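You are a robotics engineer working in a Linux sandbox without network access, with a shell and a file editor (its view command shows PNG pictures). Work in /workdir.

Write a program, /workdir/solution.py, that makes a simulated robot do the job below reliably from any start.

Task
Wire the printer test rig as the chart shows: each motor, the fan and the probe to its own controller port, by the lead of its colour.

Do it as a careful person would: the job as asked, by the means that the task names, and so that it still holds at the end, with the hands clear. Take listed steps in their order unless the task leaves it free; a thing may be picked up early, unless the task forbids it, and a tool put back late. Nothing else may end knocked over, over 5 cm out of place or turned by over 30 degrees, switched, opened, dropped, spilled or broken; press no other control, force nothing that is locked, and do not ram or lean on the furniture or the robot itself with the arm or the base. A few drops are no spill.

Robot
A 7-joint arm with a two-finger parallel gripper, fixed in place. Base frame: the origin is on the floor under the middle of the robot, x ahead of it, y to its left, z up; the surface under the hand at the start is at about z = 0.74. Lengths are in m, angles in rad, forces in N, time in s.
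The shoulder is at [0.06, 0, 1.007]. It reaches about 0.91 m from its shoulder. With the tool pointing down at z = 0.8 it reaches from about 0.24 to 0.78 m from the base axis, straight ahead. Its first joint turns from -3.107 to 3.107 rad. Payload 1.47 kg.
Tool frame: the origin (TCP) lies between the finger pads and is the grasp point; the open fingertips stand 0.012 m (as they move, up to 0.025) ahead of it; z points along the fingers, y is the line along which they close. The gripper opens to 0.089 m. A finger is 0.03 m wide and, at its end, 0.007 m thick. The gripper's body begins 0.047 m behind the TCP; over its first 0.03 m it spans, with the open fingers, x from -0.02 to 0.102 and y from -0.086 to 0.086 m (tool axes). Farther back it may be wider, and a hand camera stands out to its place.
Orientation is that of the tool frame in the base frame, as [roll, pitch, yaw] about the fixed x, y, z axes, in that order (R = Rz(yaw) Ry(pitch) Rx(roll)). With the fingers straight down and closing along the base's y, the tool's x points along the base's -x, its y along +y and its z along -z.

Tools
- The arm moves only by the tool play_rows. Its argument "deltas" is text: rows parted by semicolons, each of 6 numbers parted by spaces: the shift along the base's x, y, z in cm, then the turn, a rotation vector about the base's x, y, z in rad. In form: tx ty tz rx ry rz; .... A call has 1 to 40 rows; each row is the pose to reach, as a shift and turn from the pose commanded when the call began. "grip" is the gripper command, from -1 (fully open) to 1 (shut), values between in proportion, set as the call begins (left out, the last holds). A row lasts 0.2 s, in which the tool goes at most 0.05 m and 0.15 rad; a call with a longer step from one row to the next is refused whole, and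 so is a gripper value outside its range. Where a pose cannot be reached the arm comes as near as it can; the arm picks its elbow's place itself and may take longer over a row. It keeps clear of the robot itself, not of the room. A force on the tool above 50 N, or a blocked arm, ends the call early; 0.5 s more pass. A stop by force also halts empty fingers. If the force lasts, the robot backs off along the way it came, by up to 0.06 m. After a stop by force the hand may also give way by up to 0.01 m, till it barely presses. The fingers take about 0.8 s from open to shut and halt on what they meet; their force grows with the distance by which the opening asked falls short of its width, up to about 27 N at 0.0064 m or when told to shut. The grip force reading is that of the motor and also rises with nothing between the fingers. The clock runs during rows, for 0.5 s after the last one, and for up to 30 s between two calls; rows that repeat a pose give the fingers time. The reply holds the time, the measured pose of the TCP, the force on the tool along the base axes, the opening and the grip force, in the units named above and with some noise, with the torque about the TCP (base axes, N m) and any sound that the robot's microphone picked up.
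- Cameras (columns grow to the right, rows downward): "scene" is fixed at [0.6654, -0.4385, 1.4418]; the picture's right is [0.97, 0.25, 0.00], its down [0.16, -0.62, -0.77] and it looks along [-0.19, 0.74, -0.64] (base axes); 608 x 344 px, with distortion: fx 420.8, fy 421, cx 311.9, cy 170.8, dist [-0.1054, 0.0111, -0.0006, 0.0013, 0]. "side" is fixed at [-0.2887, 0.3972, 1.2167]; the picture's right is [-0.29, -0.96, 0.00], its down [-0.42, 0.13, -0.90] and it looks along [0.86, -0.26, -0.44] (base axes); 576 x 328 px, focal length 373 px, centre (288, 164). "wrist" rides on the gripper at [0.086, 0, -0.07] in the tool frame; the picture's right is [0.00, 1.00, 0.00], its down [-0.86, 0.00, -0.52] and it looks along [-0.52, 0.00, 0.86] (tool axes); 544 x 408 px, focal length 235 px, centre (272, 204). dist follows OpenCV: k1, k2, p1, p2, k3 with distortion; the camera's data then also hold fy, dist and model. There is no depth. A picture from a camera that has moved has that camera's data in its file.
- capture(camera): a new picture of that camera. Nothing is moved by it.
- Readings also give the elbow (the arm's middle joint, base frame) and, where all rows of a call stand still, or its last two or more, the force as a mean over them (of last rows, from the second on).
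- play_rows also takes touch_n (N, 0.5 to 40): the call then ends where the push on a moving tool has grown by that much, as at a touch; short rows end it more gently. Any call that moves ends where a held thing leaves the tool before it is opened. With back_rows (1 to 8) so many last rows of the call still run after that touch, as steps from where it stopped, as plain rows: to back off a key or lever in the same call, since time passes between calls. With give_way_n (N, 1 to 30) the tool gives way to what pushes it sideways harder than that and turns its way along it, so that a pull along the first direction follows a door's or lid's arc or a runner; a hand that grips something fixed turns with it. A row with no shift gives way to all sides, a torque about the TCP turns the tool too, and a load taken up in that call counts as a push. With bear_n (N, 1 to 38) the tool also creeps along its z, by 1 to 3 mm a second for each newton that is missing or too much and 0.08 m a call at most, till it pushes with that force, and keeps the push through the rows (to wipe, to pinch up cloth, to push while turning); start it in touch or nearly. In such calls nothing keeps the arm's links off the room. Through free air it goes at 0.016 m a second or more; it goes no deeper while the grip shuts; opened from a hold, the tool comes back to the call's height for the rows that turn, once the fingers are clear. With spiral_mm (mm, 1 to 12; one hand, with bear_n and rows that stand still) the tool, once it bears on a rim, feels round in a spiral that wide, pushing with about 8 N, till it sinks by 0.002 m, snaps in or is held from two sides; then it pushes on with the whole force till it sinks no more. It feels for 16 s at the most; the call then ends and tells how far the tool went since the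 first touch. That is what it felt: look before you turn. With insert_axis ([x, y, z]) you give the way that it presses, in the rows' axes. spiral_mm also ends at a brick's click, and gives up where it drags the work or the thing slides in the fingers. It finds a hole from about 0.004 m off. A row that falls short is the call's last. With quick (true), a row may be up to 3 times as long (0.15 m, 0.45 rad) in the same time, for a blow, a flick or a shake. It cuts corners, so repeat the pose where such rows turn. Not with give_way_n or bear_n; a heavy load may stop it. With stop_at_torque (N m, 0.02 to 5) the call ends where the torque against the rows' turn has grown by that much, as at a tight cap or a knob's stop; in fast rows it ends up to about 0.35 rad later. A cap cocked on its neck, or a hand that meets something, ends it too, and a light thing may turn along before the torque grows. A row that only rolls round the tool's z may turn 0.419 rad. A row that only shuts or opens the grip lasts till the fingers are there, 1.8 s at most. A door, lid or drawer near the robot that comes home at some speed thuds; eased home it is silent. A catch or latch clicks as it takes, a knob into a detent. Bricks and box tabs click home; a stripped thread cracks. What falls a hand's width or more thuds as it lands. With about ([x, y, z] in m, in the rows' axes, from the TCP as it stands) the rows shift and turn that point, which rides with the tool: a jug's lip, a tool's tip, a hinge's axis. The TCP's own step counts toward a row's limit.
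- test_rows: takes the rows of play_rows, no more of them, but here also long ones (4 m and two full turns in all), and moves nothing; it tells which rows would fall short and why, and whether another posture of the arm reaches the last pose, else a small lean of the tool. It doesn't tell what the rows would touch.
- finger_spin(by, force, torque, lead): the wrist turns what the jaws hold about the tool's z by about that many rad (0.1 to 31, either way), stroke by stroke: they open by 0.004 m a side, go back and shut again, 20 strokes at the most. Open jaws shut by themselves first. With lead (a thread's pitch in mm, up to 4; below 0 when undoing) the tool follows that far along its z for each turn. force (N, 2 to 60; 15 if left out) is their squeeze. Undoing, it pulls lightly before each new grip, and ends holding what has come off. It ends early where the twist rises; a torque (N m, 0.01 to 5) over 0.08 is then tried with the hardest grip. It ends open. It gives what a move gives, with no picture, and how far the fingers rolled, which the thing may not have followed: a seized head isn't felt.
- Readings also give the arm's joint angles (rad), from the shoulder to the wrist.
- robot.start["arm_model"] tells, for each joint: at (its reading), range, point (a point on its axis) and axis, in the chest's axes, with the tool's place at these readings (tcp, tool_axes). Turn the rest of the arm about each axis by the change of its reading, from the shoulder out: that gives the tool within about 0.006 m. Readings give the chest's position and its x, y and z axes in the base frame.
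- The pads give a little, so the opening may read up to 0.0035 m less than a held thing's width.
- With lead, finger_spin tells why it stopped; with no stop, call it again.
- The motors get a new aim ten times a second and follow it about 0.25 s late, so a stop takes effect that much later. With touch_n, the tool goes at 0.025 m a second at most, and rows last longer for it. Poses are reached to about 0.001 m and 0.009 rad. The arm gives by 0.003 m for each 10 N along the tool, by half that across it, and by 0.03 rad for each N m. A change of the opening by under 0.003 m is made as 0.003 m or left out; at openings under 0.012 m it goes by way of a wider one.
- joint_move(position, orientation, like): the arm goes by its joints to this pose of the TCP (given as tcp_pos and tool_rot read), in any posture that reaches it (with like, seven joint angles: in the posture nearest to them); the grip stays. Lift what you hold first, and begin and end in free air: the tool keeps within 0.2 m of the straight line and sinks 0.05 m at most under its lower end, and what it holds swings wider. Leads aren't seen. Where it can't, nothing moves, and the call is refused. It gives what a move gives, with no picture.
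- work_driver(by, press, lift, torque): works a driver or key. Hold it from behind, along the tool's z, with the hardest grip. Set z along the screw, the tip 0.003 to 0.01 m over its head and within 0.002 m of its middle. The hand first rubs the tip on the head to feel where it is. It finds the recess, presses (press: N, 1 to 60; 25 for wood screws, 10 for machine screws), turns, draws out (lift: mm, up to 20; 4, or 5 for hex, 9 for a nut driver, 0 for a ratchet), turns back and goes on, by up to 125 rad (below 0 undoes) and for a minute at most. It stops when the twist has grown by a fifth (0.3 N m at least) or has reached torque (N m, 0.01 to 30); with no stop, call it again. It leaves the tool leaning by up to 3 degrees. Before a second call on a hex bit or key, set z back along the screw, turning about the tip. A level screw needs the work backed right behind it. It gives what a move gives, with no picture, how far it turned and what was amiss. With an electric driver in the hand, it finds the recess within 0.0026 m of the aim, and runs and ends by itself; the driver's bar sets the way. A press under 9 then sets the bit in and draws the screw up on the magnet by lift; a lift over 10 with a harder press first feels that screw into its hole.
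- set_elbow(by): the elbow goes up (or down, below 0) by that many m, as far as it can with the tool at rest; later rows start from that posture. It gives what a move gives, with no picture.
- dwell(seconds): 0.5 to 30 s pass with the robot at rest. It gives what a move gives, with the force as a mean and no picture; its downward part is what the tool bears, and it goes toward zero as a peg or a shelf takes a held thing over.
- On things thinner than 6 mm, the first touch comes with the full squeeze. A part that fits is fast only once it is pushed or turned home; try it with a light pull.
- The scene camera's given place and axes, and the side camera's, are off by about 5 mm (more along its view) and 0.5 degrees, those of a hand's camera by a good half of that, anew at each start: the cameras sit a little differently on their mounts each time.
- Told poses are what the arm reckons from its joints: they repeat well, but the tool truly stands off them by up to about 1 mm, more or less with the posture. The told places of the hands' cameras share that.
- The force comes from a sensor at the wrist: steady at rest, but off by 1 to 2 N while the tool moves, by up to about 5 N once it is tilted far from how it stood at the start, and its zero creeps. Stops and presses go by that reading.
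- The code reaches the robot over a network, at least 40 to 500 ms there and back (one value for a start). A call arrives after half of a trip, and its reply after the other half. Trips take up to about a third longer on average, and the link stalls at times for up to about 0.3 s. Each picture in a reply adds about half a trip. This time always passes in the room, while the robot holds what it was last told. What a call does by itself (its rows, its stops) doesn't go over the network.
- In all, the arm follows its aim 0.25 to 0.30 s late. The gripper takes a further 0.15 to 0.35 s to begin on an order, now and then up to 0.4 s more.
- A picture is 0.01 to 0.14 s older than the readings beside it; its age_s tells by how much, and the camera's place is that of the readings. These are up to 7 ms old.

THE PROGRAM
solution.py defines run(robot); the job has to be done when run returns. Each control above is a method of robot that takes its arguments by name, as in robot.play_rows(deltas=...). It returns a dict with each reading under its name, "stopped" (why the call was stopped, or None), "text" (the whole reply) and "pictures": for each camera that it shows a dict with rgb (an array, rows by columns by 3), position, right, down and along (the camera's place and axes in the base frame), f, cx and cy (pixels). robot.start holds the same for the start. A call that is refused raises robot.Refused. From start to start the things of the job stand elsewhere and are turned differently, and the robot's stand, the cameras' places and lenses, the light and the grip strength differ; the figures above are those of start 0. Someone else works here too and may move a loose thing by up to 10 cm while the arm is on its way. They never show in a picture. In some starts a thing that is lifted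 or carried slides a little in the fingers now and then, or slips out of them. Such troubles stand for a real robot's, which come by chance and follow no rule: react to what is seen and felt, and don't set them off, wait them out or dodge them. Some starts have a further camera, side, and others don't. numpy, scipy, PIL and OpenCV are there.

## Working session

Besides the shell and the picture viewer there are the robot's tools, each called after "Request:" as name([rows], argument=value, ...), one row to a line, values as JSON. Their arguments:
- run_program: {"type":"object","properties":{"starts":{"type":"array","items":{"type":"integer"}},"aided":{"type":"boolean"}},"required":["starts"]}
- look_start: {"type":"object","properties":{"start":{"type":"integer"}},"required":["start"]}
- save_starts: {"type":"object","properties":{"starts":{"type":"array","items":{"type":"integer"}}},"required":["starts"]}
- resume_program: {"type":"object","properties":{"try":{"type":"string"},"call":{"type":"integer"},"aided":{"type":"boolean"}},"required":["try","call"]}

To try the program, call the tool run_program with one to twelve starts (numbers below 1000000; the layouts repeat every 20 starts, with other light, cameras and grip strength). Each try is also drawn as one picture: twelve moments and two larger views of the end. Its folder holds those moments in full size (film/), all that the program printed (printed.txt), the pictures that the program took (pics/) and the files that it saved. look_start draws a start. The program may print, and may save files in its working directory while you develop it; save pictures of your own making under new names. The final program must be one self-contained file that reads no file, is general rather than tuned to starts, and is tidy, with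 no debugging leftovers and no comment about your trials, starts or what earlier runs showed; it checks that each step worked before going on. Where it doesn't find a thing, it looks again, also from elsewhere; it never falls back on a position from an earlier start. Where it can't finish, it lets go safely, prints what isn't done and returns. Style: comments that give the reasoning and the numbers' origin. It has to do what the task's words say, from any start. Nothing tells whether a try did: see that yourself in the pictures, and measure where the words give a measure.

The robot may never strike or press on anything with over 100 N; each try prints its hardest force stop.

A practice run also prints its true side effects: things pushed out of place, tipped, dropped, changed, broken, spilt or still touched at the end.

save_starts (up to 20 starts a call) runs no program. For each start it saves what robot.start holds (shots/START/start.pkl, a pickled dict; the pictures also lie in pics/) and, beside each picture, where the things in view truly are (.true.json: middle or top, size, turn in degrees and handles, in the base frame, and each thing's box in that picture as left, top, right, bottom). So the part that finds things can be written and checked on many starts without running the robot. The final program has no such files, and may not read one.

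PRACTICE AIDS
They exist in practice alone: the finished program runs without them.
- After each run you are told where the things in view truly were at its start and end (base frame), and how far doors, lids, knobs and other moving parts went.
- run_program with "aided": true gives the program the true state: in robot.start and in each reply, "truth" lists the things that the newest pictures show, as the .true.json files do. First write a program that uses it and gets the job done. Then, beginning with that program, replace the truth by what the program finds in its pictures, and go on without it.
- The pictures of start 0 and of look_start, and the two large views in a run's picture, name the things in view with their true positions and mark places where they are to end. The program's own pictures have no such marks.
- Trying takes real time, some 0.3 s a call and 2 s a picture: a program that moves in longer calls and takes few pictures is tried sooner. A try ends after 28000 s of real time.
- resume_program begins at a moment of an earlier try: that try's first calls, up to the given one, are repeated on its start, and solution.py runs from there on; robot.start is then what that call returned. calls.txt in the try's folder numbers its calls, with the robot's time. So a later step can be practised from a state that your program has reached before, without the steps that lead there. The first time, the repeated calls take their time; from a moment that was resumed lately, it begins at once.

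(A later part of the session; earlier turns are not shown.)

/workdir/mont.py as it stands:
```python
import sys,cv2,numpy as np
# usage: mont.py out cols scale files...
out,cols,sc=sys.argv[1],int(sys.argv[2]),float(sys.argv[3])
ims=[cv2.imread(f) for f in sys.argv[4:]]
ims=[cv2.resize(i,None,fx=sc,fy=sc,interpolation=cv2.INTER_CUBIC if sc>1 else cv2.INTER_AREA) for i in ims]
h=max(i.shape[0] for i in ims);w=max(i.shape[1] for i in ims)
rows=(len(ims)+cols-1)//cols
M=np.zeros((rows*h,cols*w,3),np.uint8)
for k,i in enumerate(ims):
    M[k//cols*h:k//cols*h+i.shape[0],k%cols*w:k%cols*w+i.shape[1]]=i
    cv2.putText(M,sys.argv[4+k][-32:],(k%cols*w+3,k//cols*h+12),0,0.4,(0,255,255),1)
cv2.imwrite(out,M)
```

View /workdir/v/a.png

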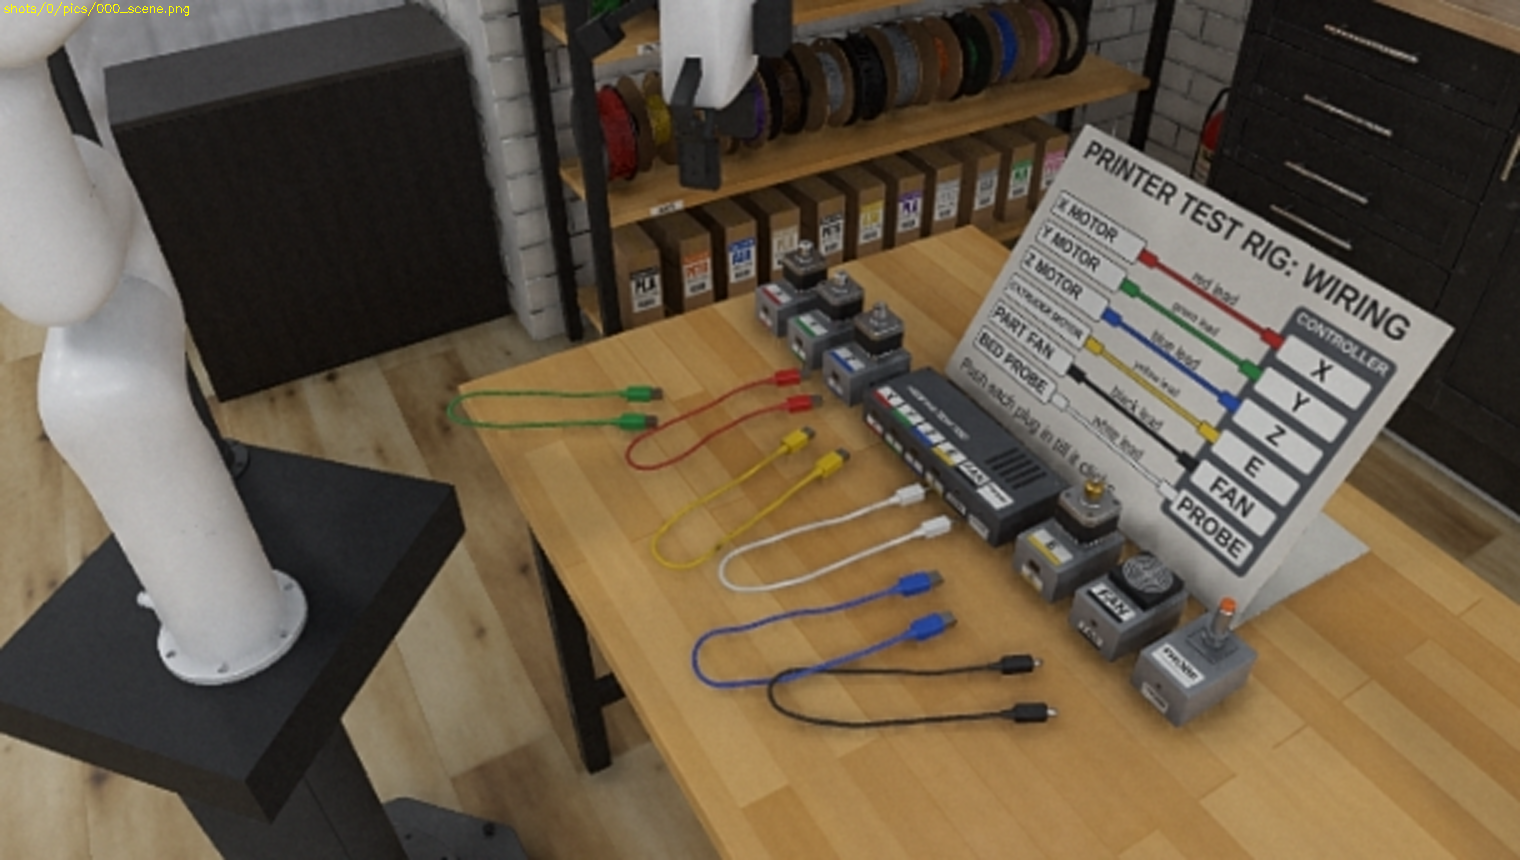

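View /workdir/v/b.png

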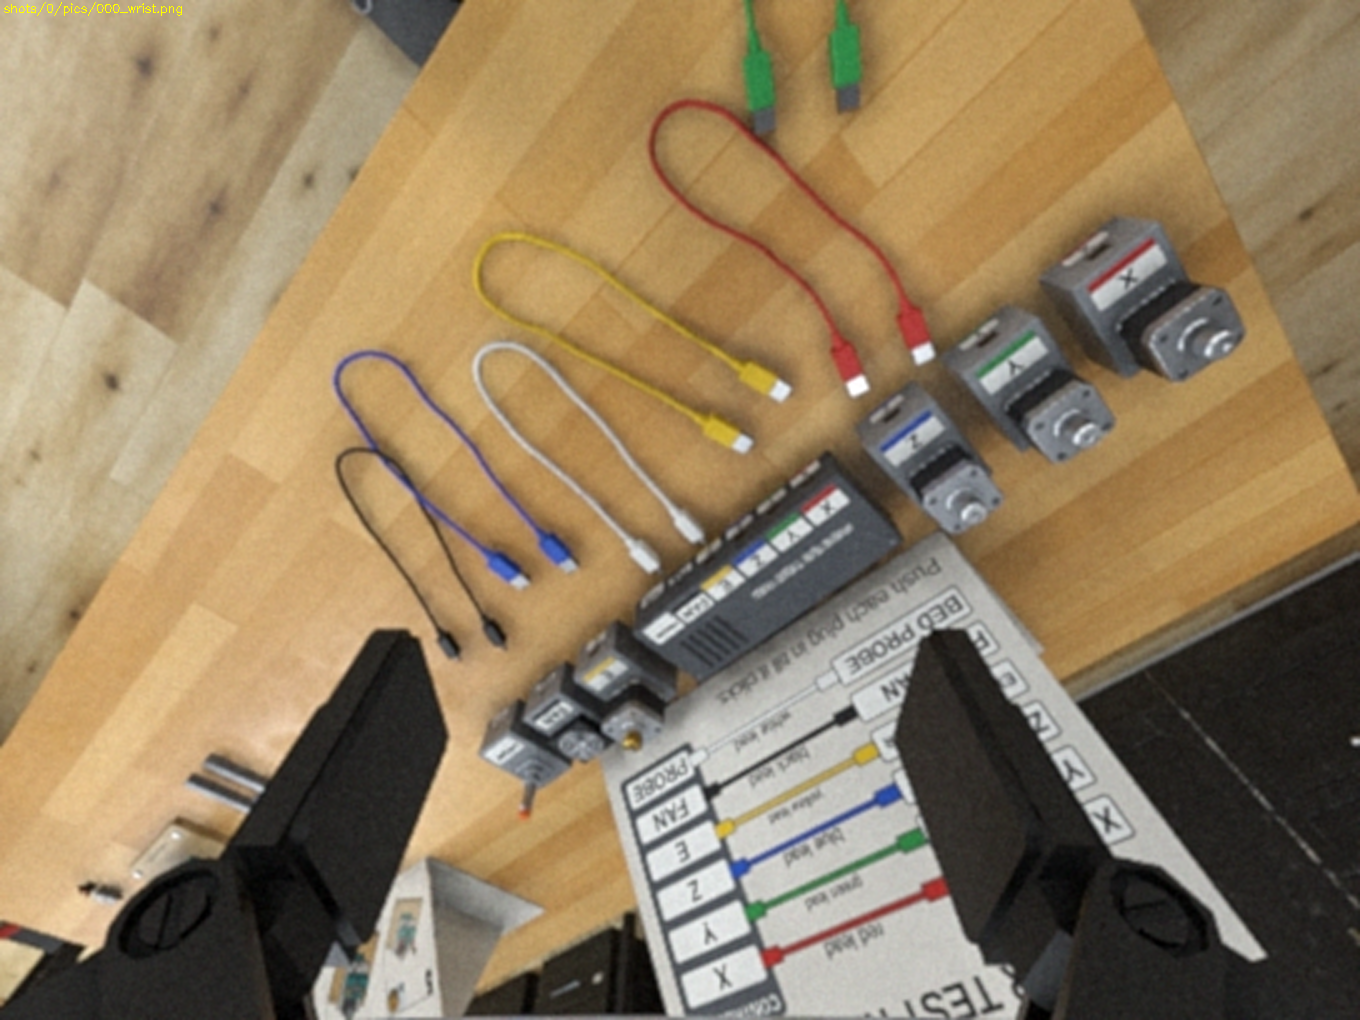

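View /workdir/v/s1.png

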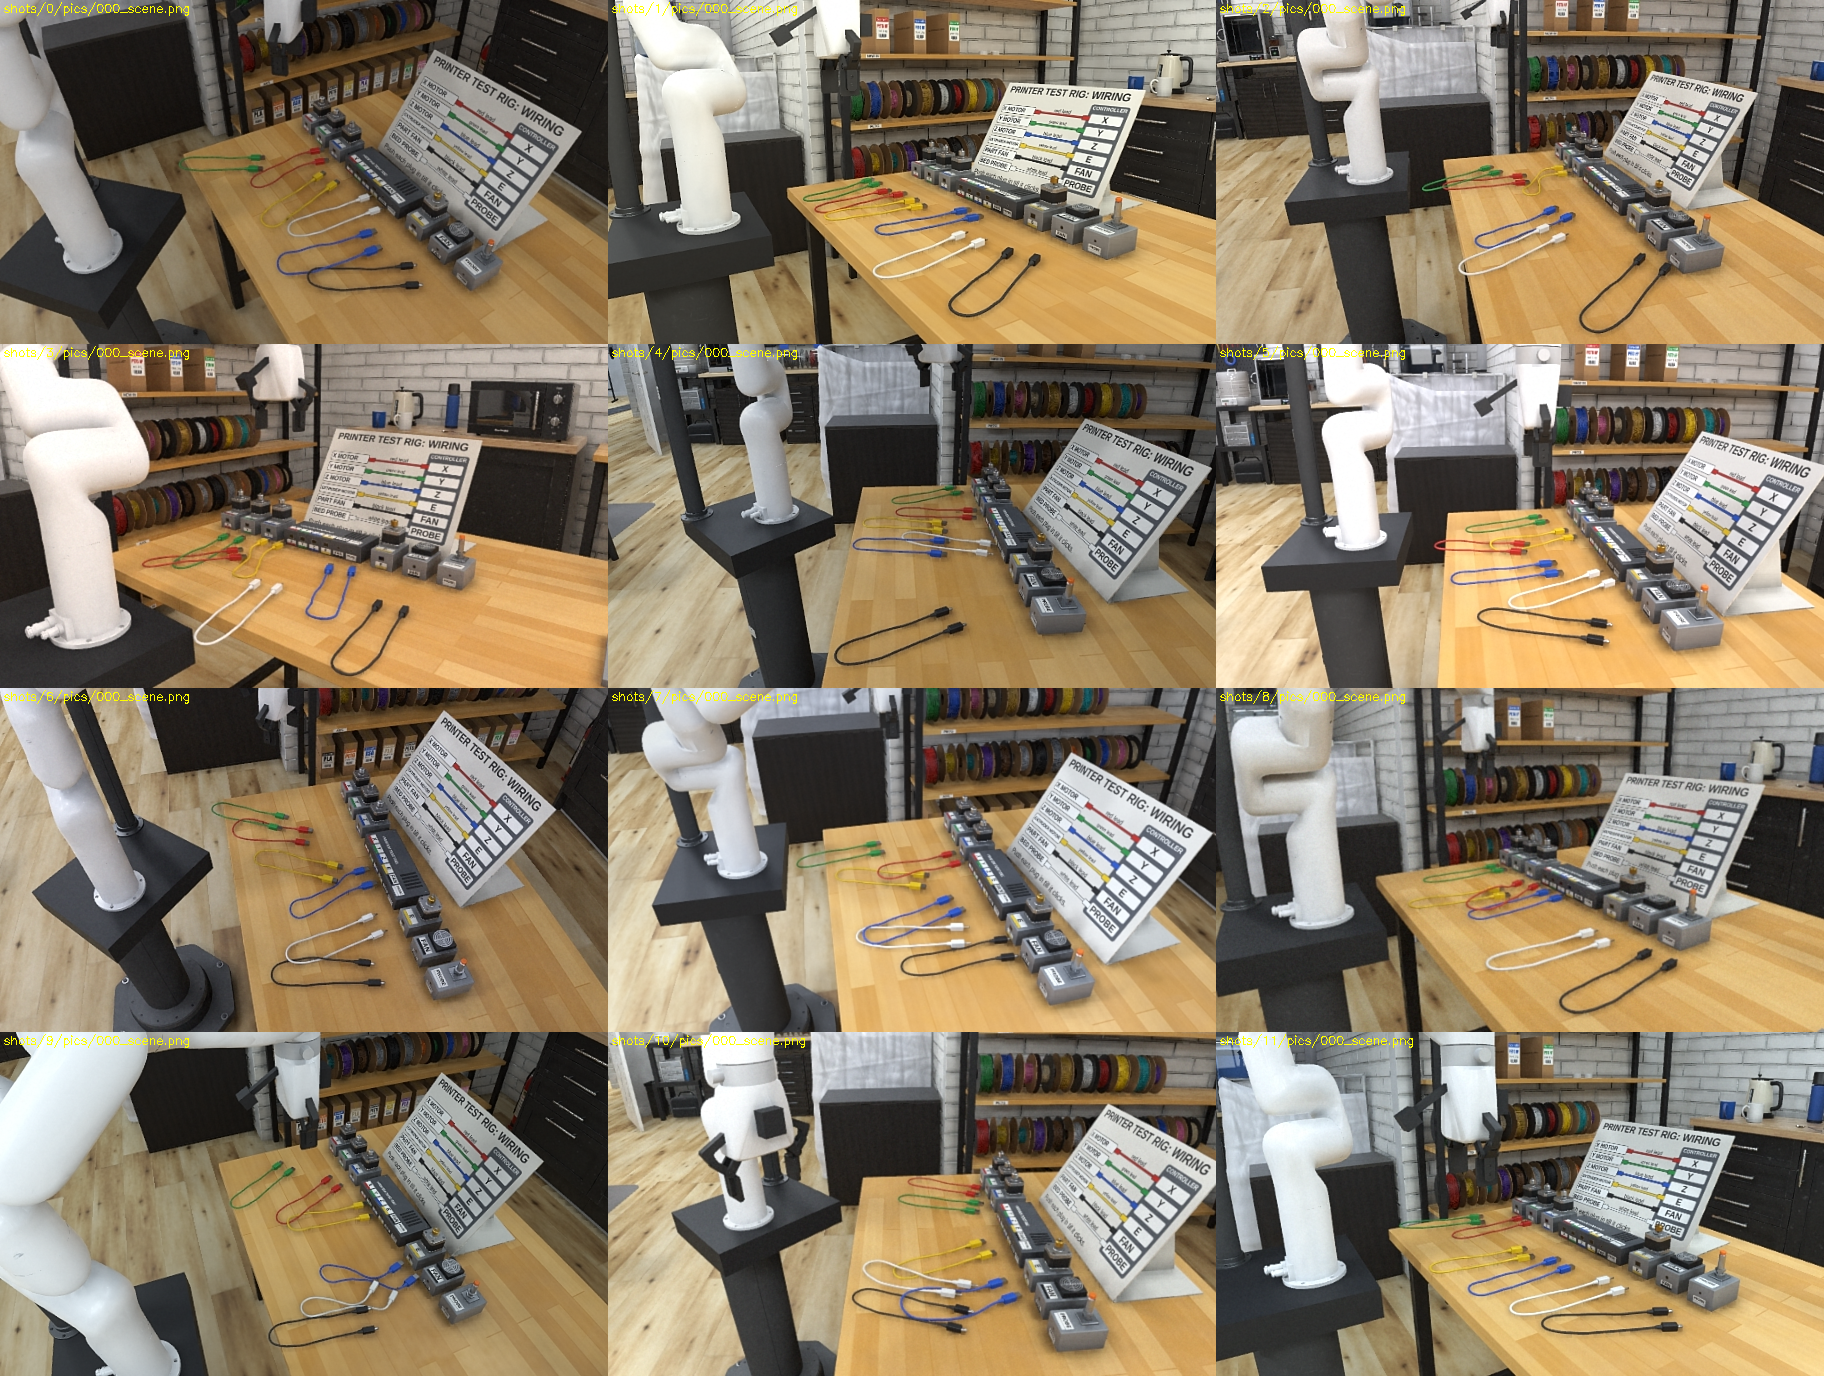

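View /workdir/v/w1.png

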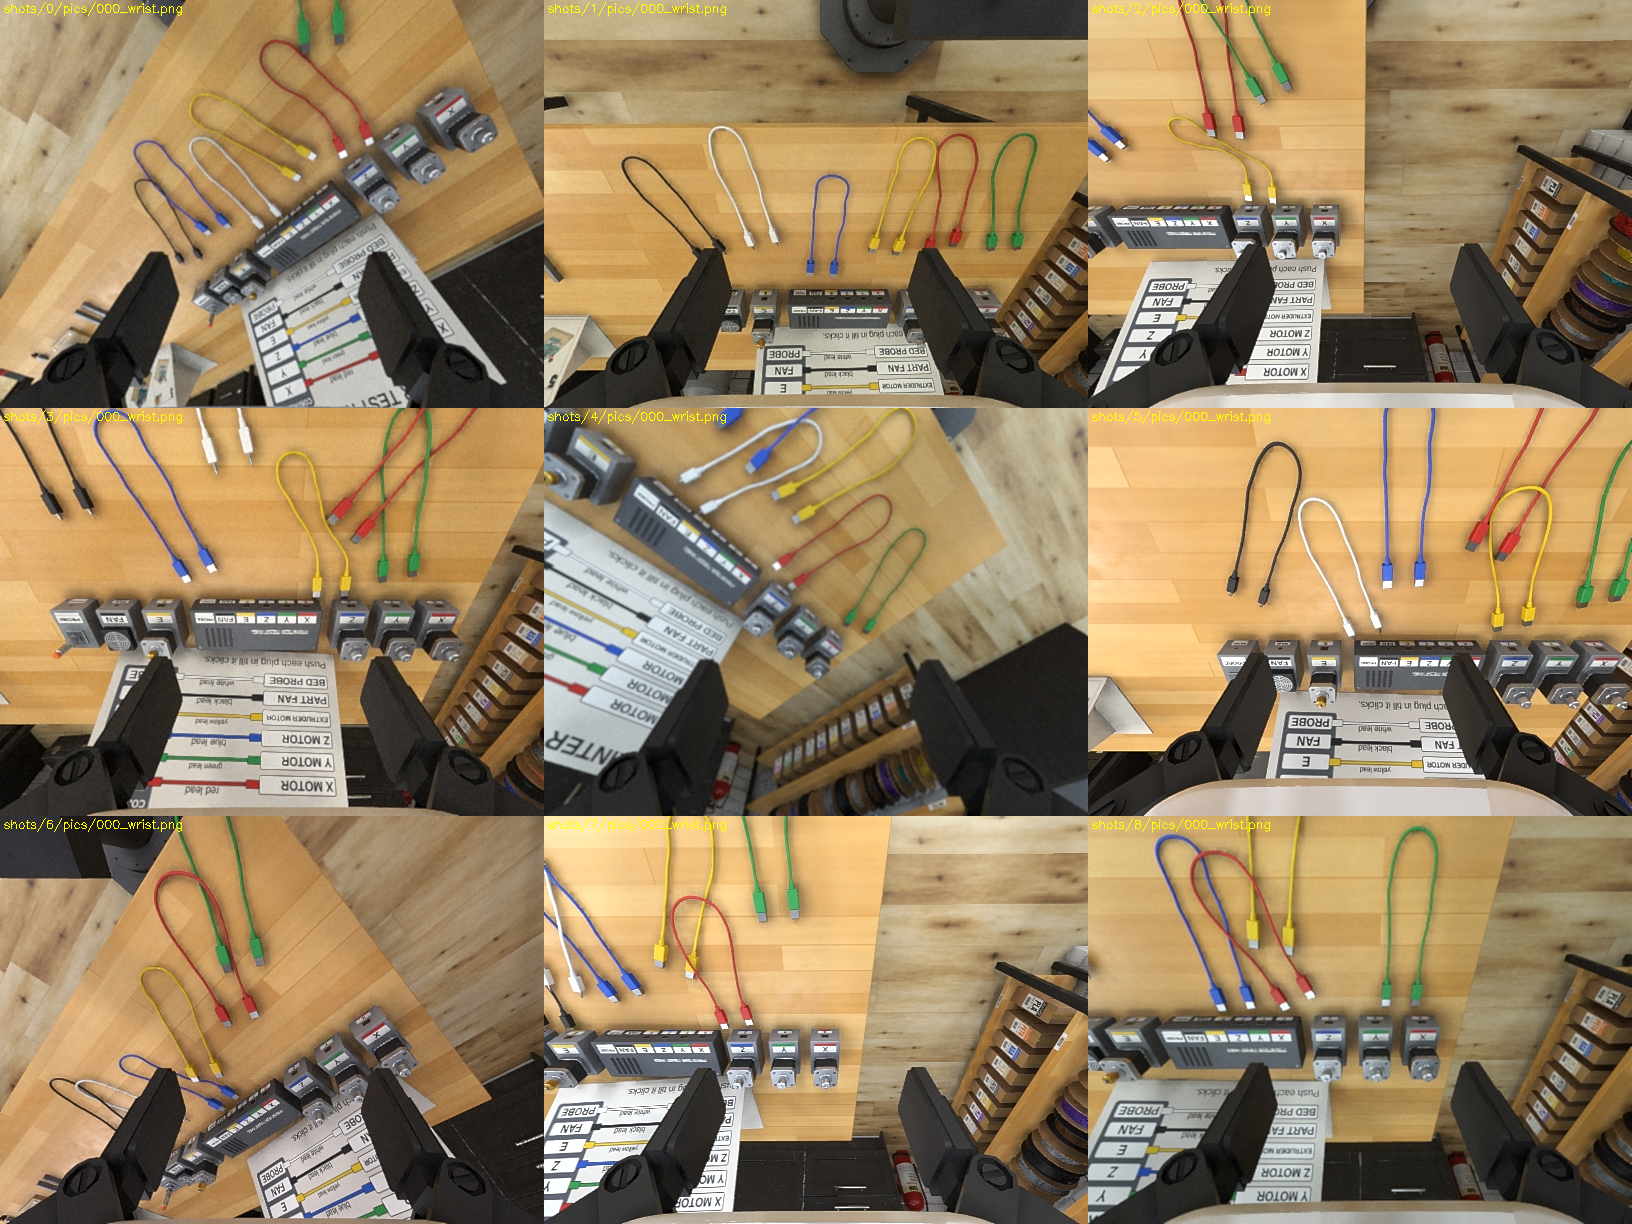

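View /workdir/v/s2.png

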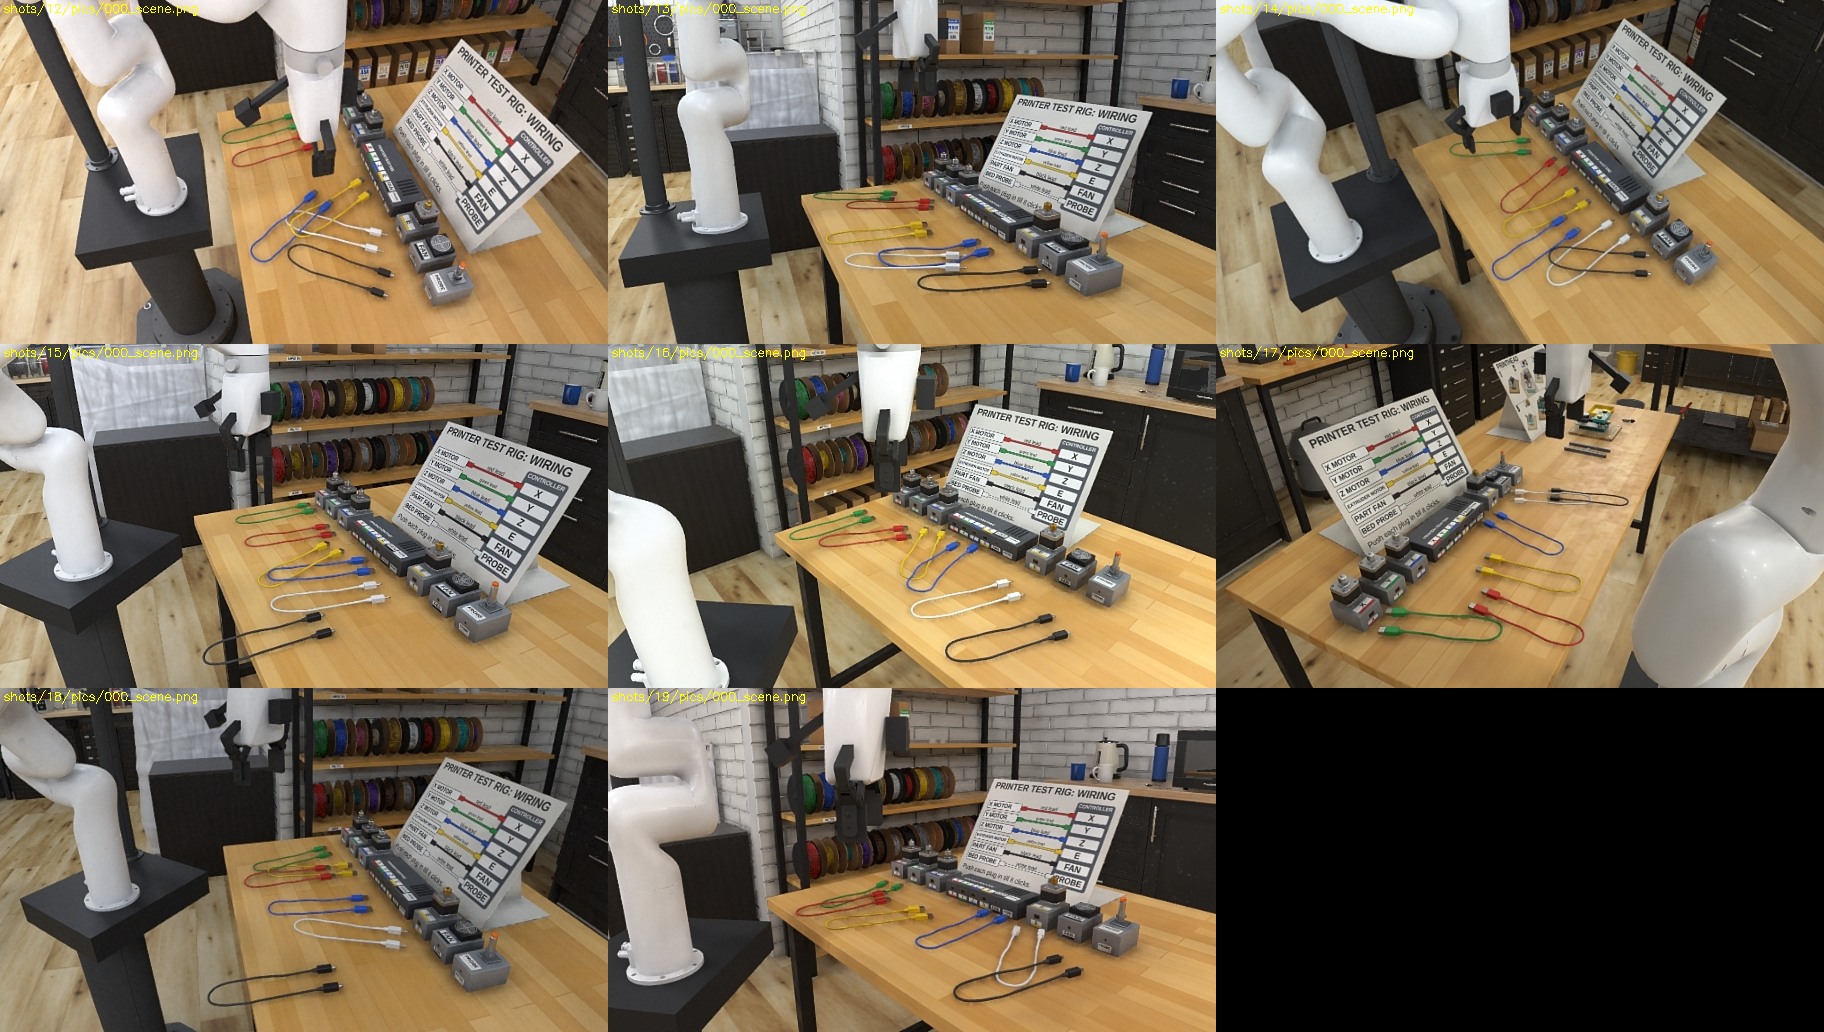

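View /workdir/v/w2.png

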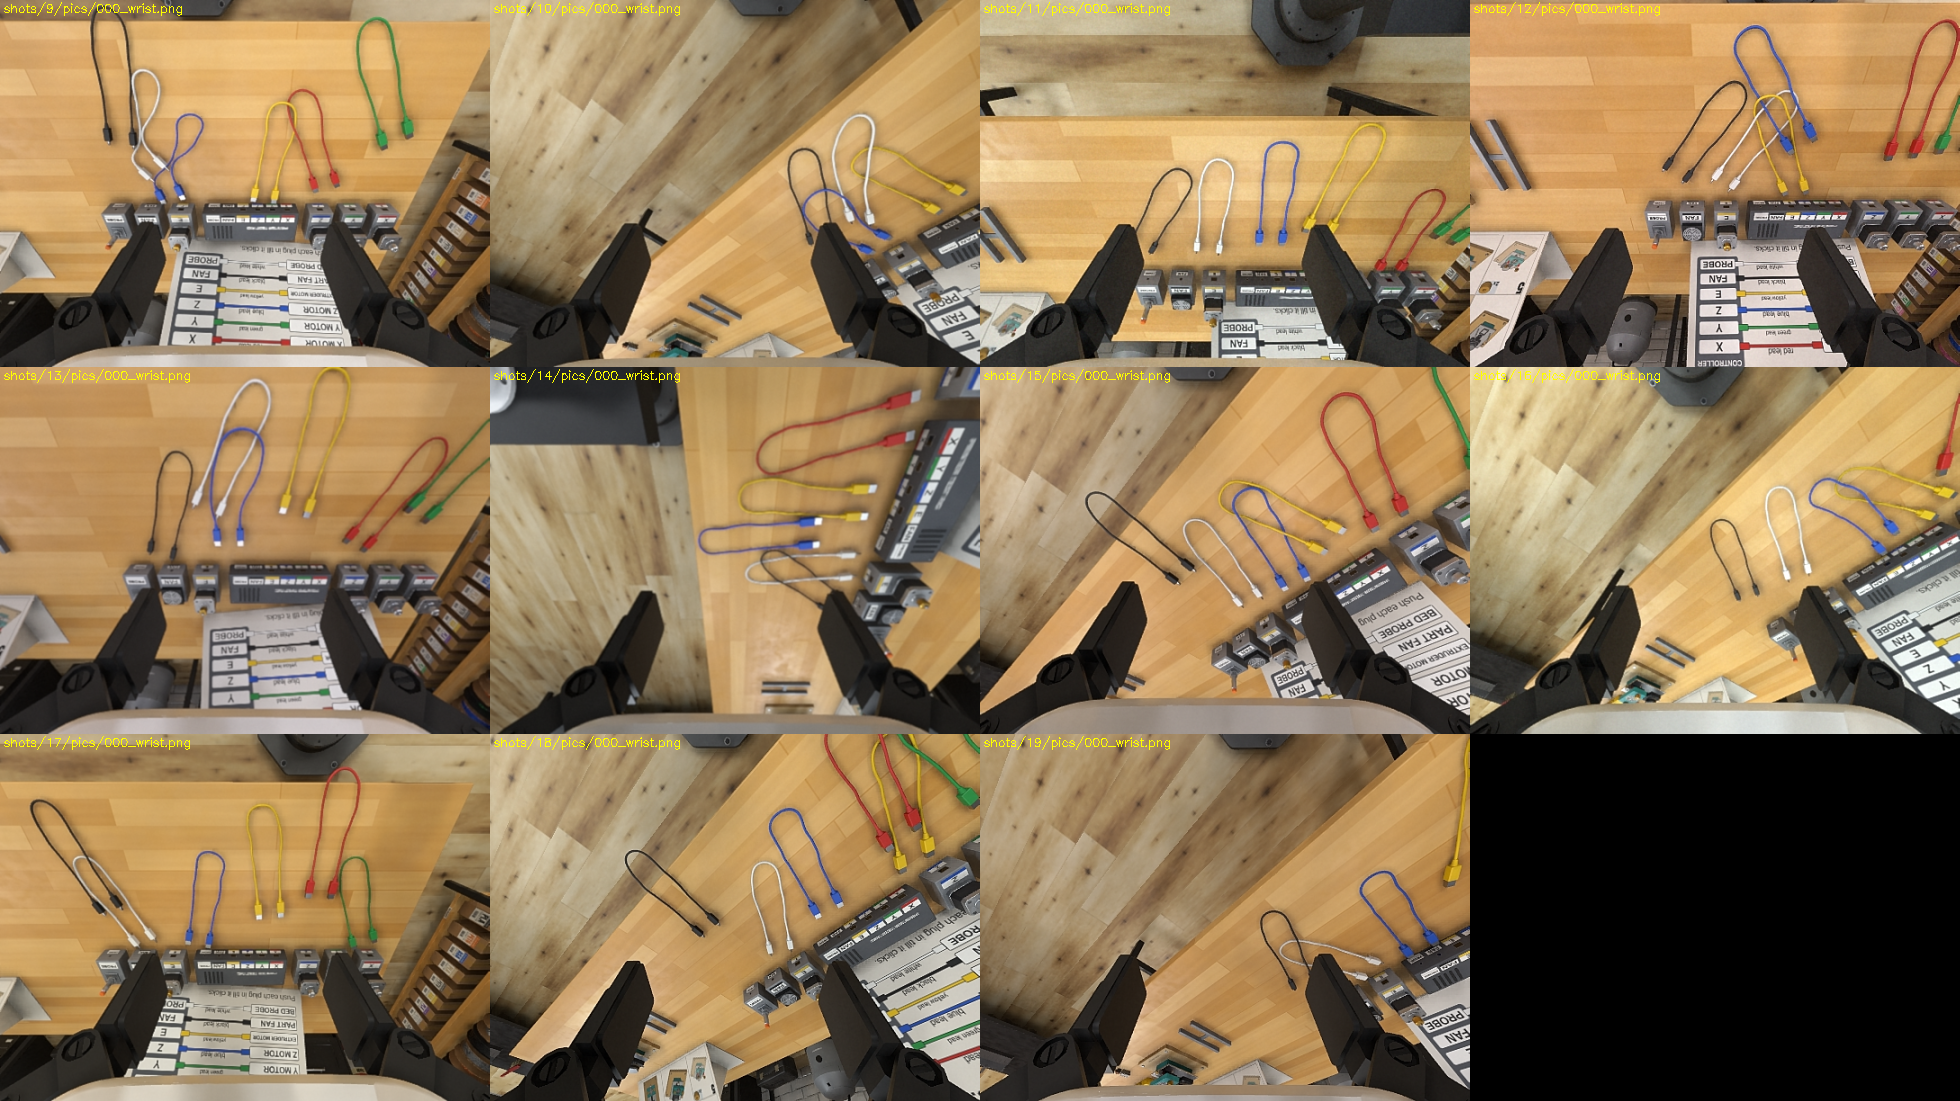

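```bash
cd /workdir && python3 -c "
import pickle,json,numpy as np
np.set_printoptions(precision=3,suppress=True,linewidth=200)
for i in range(20):
    s=pickle.load(open(f'shots/{i}/start.pkl','rb'))
    w=s['pictures']['wrist']
    print(i,s['tcp_pos'],s['tool_rot'],s['chest position'],'f',w['f'],w.get('dist'),w['rgb'].shape,'cam',np.round(w['position']-np.array(s['tcp_pos']),4),w['along'], s['pictures']['scene']['position'])
    T={}
    for c in ('scene','wrist','side'):
        for t in json.load(open(f'shots/{i}/pics/000_{c}.true.json'))['things']:
            T[(t['name'],tuple(t['centre']))]=t
    print('   ',sorted(set(k[0] for k in T if 'lead' not in k[0] and 'plug' not in k[0])), [(k[0][:3],k[1][:3],t.get('yaw'),t.get('tilt')) for k,t in T.items() if 'plug' in k[0] and (t['tilt']!=90 or i<2)])
"
```

```text
0 [0.4242, 0.3014, 1.0864] [-3.141, 0.0, -3.142] [-0.0003, 0.0, 1.0069] f 234.9 None (408, 544, 3) cam [-0.086 -0.001  0.07 ] [ 0.515 -0.    -0.857] [ 0.665 -0.439  1.442]
    [] [('red', (0.445, 0.466, 0.746), -61.0, 90), ('red', (0.468, 0.424, 0.746), -61.0, 90), ('gre', (0.298, 0.396, 0.746), -77.0, 90), ('gre', (0.309, 0.349, 0.746), -77.0, 90), ('blu', (0.627, 0.201, 0.746), -56.0, 90), ('blu', (0.645, 0.156, 0.746), -50.0, 88), ('yel', (0.476, 0.365, 0.746), -31.0, 90), ('yel', (0.518, 0.34, 0.746), -31.0, 90), ('bla', (0.722, 0.133, 0.746), -70.0, 90), ('bla', (0.736, 0.087, 0.746), -74.0, 90)]
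1 [0.275, -0.2375, 1.0192] [3.14, -0.002, 3.142] [-0.0, -0.0002, 1.0069] f 234.9 None (408, 544, 3) cam [-0.085  0.     0.07 ] [ 0.515  0.001 -0.857] [ 0.029 -0.936  1.051]
    [] [('red', (0.474, 0.021, 0.746), -88.0, 90), ('red', (0.495, -0.023, 0.746), -90.0, 90), ('gre', (0.482, 0.141, 0.746), -70.0, 90), ('gre', (0.484, 0.093, 0.746), -74.0, 90), ('blu', (0.556, -0.204, 0.746), -95.0, 90), ('blu', (0.552, -0.252, 0.746), -95.0, 90), ('yel', (0.494, -0.083, 0.746), -98.0, 90), ('yel', (0.487, -0.13, 0.746), -98.0, 90), ('bla', (0.495, -0.423, 0.746), -65.0, 90), ('bla', (0.515, -0.467, 0.746), -65.0, 90)]
2 [0.4539, 0.0907, 1.0875] [3.141, 0.0, 3.14] [-0.0001, 0.0, 1.0071] f 234.9 None (408, 544, 3) cam [-0.087  0.     0.07 ] [ 0.517  0.001 -0.856] [ 0.218 -1.094  1.14 ]
    [] [('gre', (0.407, -0.073, 0.746), -67.0, 89)]
3 [0.4587, -0.0648, 1.0428] [3.141, 0.0, -3.14] [-0.0, 0.0001, 1.007] f 234.9 None (408, 544, 3) cam [-0.086  0.001  0.069] [ 0.517 -0.    -0.856] [-0.218 -0.646  1.107]
    [] [('red', (0.453, 0.071, 0.746), -124.0, 89), ('red', (0.425, 0.032, 0.746), -129.0, 89)]
4 [0.341, -0.357, 1.097] [-3.141, 0.0, -3.14] [0.0, 0.0001, 1.0071] f 234.9 None (408, 544, 3) cam [-0.087 -0.001  0.069] [ 0.516  0.    -0.857] [-0.407 -0.969  1.206]
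    [] [('blu', (0.245, -0.449, 0.746), -143.0, 88)]
5 [0.4493, -0.2888, 1.0004] [-3.142, 0.002, -3.14] [0.0001, -0.0001, 1.007] f 234.9 None (408, 544, 3) cam [-0.087  0.001  0.069] [ 0.519  0.002 -0.855] [ 0.318 -1.01   1.135]
    [] []
6 [0.2498, 0.4476, 1.0075] [-3.141, 0.0, 3.142] [-0.0002, -0.0001, 1.0069] f 234.9 None (408, 544, 3) cam [-0.086 -0.001  0.069] [ 0.517  0.002 -0.856] [ 0.784 -0.284  1.541]
    [] [('bla', (0.659, 0.141, 0.746), -66.0, 89)]
7 [0.46, 0.0512, 1.0496] [3.14, 0.0, -3.142] [-0.0, 0.0, 1.007] f 234.9 None (408, 544, 3) cam [-0.086  0.     0.069] [ 0.517  0.002 -0.856] [ 0.288 -0.995  1.342]
    [] []
8 [0.4576, 0.0712, 1.0178] [-3.141, 0.0, 3.14] [-0.0001, 0.0, 1.0069] f 234.9 None (408, 544, 3) cam [-0.087 -0.     0.069] [ 0.518 -0.002 -0.856] [ 0.013 -0.917  1.073]
    [] []
9 [0.4536, 0.1961, 1.0804] [-3.141, 0.0, 3.142] [-0.0, 0.0001, 1.007] f 234.9 None (408, 544, 3) cam [-0.085  0.     0.069] [ 0.516  0.    -0.856] [ 0.248 -0.394  1.488]
    [] []
10 [0.4454, -0.1244, 0.9984] [3.142, 0.0, 3.14] [0.0001, 0.0, 1.007] f 234.9 None (408, 544, 3) cam [-0.085 -0.     0.069] [ 0.518 -0.001 -0.855] [ 1.004 -0.397  1.253]
    [] []
11 [0.2723, -0.325, 0.9936] [-3.141, 0.0, 3.141] [0.0, -0.0, 1.007] f 234.9 None (408, 544, 3) cam [-0.086  0.001  0.069] [ 0.518 -0.    -0.856] [ 0.001 -0.9    1.129]
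    [] []
12 [0.3722, -0.2759, 1.0733] [-3.138, 0.002, -3.14] [0.0, -0.0, 1.0071] f 234.9 None (408, 544, 3) cam [-0.086  0.     0.069] [ 0.518 -0.002 -0.855] [ 0.25  -0.723  1.491]
    [] [('blu', (0.412, -0.093, 0.746), -55.0, 88), ('blu', (0.439, -0.132, 0.746), -54.0, 86), ('yel', (0.535, -0.126, 0.746), -62.0, 88)]
13 [0.4308, -0.3158, 1.0643] [3.142, 0.0, -3.139] [-0.0001, -0.0001, 1.007] f 234.9 None (408, 544, 3) cam [-0.087 -0.     0.07 ] [ 0.517  0.    -0.856] [ 0.131 -1.04   1.119]
    [] []
14 [0.2229, 0.3532, 1.0257] [3.141, 0.0, -3.141] [-0.0001, 0.0001, 1.0068] f 234.9 None (408, 544, 3) cam [-0.085 -0.     0.07 ] [ 0.517  0.001 -0.856] [0.771 0.095 1.544]
    [] []
15 [0.4525, 0.0988, 1.0093] [3.141, 0.0, 3.14] [-0.0001, -0.0002, 1.0071] f 234.9 None (408, 544, 3) cam [-0.087  0.001  0.069] [ 0.516 -0.    -0.857] [ 0.834 -0.551  1.226]
    [] [('yel', (0.567, 0.273, 0.746), -26.0, 88)]
16 [0.3784, 0.1001, 1.0669] [-3.142, -0.002, 3.138] [-0.0003, 0.0001, 1.0069] f 234.9 None (408, 544, 3) cam [-0.087 -0.001  0.069] [ 0.516 -0.001 -0.856] [ 0.446 -0.439  1.259]
    [] [('blu', (0.475, 0.462, 0.746), -41.0, 89)]
17 [0.3671, -0.2818, 1.079] [-3.141, 0.0, -3.142] [-0.0, 0.0, 1.0069] f 234.9 None (408, 544, 3) cam [-0.086  0.     0.069] [ 0.516 -0.001 -0.857] [0.123 0.386 1.343]
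    [] []
18 [0.4561, 0.079, 1.0691] [-3.141, 0.0, 3.14] [0.0001, 0.0, 1.0071] f 234.9 None (408, 544, 3) cam [-0.087 -0.001  0.069] [ 0.517  0.001 -0.856] [ 0.879 -0.485  1.238]
    [] []
19 [0.4471, -0.1177, 1.0163] [3.141, 0.0, -3.14] [0.0, -0.0, 1.007] f 234.9 None (408, 544, 3) cam [-0.087  0.     0.069] [ 0.518  0.001 -0.856] [ 0.562 -0.618  1.103]
    [] [('red', (0.368, 0.403, 0.746), -48.0, 89), ('bla', (0.732, 0.081, 0.746), -61.0, 89)]
```

Request:
look_start(start=3)

```text
time: 0.0
tcp_pos: [0.4587, -0.0648, 1.0428]
tool_rot: [3.141, 0.0, -3.14]
wrist_force: [0.0, 0.0, 0.0]
ft_torque: [0.0, 0.0, 0.0]
gripper_width: 0.089
gripper_force: 0.0
joint angles: [-1.665, -0.815, 1.063, 2.035, 0.689, 1.58, 2.37]
elbow: [0.1242, 0.1909, 1.226]
chest position: [-0.0, 0.0001, 1.007]
chest axes: [[1.0, 0.0, 0.0], [0.0, 1.0, 0.0], [0.0, 0.0, 1.0]]
pictures: runs/002_start3/pics/000_scene.png, runs/002_start3/pics/000_wrist.png, runs/002_start3/pics/000_side.png
```

```bash
cd /workdir && python3 mont.py v/a.png 2 1.5 runs/002_start3/pics/000_scene.png runs/002_start3/pics/000_side.png; ls runs/002_start3 runs/002_start3/pics; python3 -c "
import pickle,json,numpy as np
for i in range(20):
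    s=pickle.load(open(f'shots/{i}/start.pkl','rb'))
    T={}
    for c in ('scene','wrist','side'):
        for t in json.load(open(f'shots/{i}/pics/000_{c}.true.json'))['things']:
            T[(t['name'],tuple(t['centre']))]=t
    P=np.array([k[1] for k in T if 'plug' in k[0]])
    r=np.hypot(P[:,0],P[:,1]);print(i,len(P),r.min().round(3),r.max().round(3),s['joint angles'],set(k[0] for k in T)-{a+b for a in ('red','green','blue','yellow','black') for b in (' plug',' lead')})
"
```

```text
runs/002_start3:
pics

runs/002_start3/pics:
000_scene.json
000_scene.png
000_side.json
000_side.png
000_wrist.json
000_wrist.png
0 10 0.466 0.741 [0.681, -0.019, 0.01, 1.719, 0.0, 1.442, -2.45] {'white lead'}
1 10 0.474 0.695 [-0.829, -0.541, -0.003, 2.388, -0.003, 1.297, 2.311] {'white lead'}
2 10 0.389 0.852 [1.614, -0.635, -1.002, 1.923, -0.524, 1.592, -2.438] {'white lead'}
3 10 0.426 0.564 [-1.665, -0.815, 1.063, 2.035, 0.689, 1.58, 2.37] {'white lead'}
4 10 0.497 0.664 [-0.902, -0.079, -0.002, 1.756, 0.0, 1.464, 2.236] {'white lead'}
5 10 0.458 0.707 [-0.574, 0.03, -0.065, 1.909, 0.003, 1.201, 2.499] {'white lead'}
6 10 0.461 0.705 [1.134, 0.031, 0.037, 1.888, -0.002, 1.222, -1.97] {'white lead'}
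7 10 0.405 0.751 [1.567, -0.738, -1.045, 2.028, -0.62, 1.546, -2.461] {'white lead'}
8 10 0.445 0.722 [1.614, -0.756, -1.087, 2.108, -0.656, 1.471, -2.395] {'white lead'}
9 10 0.509 0.723 [0.792, -0.14, -0.304, 1.861, -0.042, 1.414, -2.644] {'white lead'}
10 10 0.616 0.742 [-0.756, -0.258, 0.405, 2.196, 0.108, 1.185, 2.738] {'white lead'}
11 10 0.497 0.738 [-0.986, -0.29, -0.005, 2.262, -0.002, 1.169, 2.15] {'white lead'}
12 10 0.422 0.609 [-0.614, -0.215, -0.098, 1.963, -0.023, 1.389, 2.435] {'white lead'}
13 10 0.477 0.774 [-0.658, 0.024, -0.049, 1.733, 0.002, 1.382, 2.433] {'white lead'}
14 10 0.534 0.748 [1.159, -0.302, -0.017, 2.18, -0.005, 1.264, -1.998] {'white lead'}
15 10 0.6 0.686 [1.655, -0.717, -1.094, 2.129, -0.632, 1.426, -2.351] {'white lead'}
16 10 0.611 0.694 [1.199, -0.663, -0.639, 2.201, -0.377, 1.506, -2.443] {'white lead'}
17 10 0.47 0.779 [-0.607, -0.211, -0.119, 1.943, -0.026, 1.408, 2.421] {'white lead'}
18 10 0.563 0.646 [1.604, -0.679, -1.019, 1.977, -0.564, 1.564, -2.435] {'white lead'}
19 10 0.522 0.756 [-0.754, -0.269, 0.412, 2.154, 0.112, 1.237, 2.745] {'white lead'}
```

View /workdir/v/a.png

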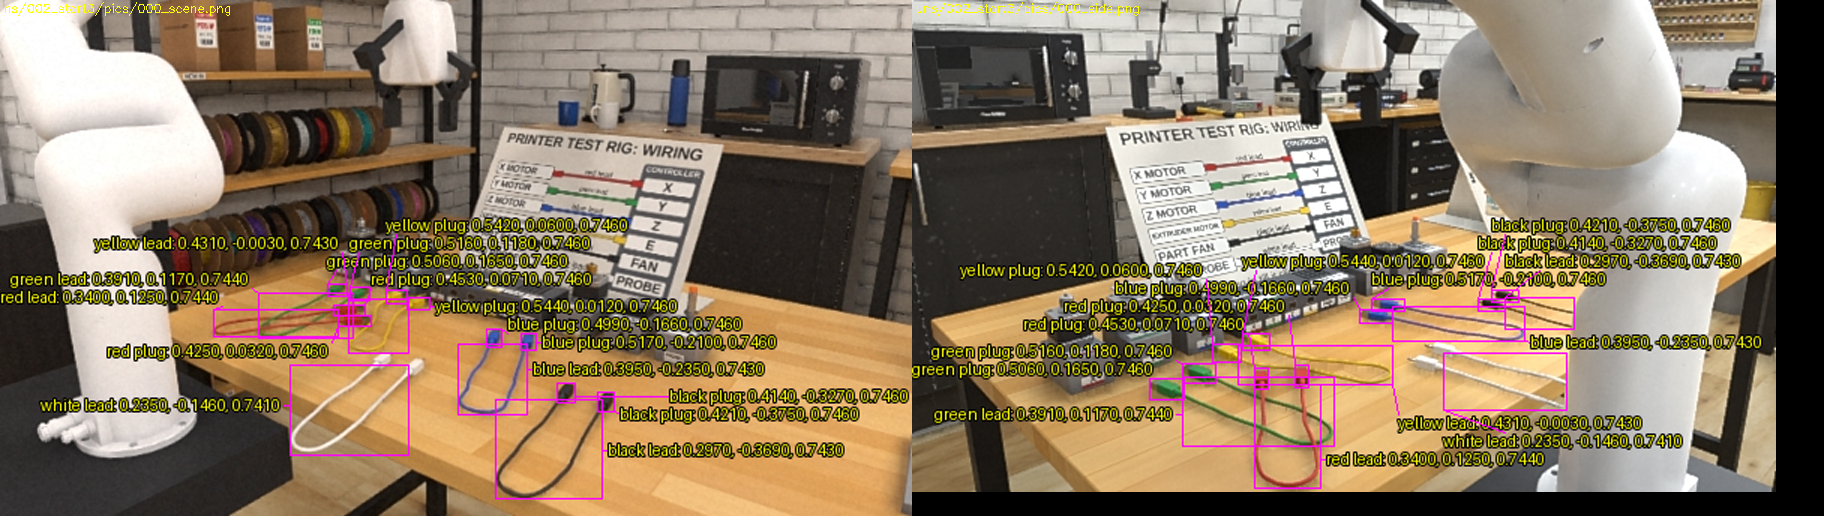

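```bash
cd /workdir && cat > lib0.py <<'E'
import numpy as np, pickle, time
from scipy.spatial.transform import Rotation as Rot
def toolR(yaw,lean=0.0):
    # fingers down, camera on the side opposite to heading yaw; lean>0 tips the fingers forward
    return Rot.from_euler('z',yaw).as_matrix()@Rot.from_euler('y',-lean).as_matrix()@np.diag([-1.,1,-1])
class Arm:
    def __init__(s,robot):
        s.r=robot; s.last=robot.start
        s.p=np.array(robot.start['tcp_pos'],float); s.R=Rot.from_euler('xyz',robot.start['tool_rot']).as_matrix()
        s.log=[]
    def go(s,p=None,R=None,step=0.04,hold=0,**kw):
        p=s.p if p is None else np.array(p,float); R=s.R if R is None else R
        d=p-s.p; w=Rot.from_matrix(R@s.R.T).as_rotvec()
        n=int(max(1,np.ceil(np.linalg.norm(d)/step),np.ceil(np.linalg.norm(w)/0.13)))
        rows=[np.r_[d*100*k/n,w*k/n] for k in list(range(1,n+1))+[n]*hold]
        o=s.r.play_rows(deltas='; '.join(' '.join('%.5f'%v for v in r) for r in rows),**kw)
        s.last=o
        if o['stopped'] or 'bear_n' in kw:
            s.p=np.array(o['tcp_pos']); s.R=Rot.from_euler('xyz',o['tool_rot']).as_matrix()
        else: s.p,s.R=p,R
        return o
    def shot(s,name,cam='wrist'):
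        o=s.r.capture(camera=cam)
        d=dict(o['pictures'][cam]); d['tcp']=o.get('tcp_pos'); d['rot']=o.get('tool_rot')
        pickle.dump(d,open(name+'.pkl','wb')); return d
E
cat lib0.py > solution.py; cat >> solution.py <<'E'
def run(robot):
    a=Arm(robot)
    print([m for m in dir(robot) if not m.startswith('_')])
    t=time.time()
    o=a.go([0.50,-0.07,0.85],toolR(0)); print(o['text'],list(o.keys()),list(o['pictures'].keys()),time.time()-t)
    a.shot('a0')
    for k,y in enumerate([0.20,0.11,-0.02,-0.10,-0.22,-0.32]):
        o=a.go([0.555,y,0.80],toolR(0)); print(o['tcp_pos'],o['tool_rot'],o['stopped'],time.time()-t)
        a.shot('b%d'%k)
    o=robot.capture(camera='wrist'); print(o['text'],list(o.keys()))
    print(robot.test_rows(deltas='40 0 0 0 0 0'))
E
```

```text
(no output)
```

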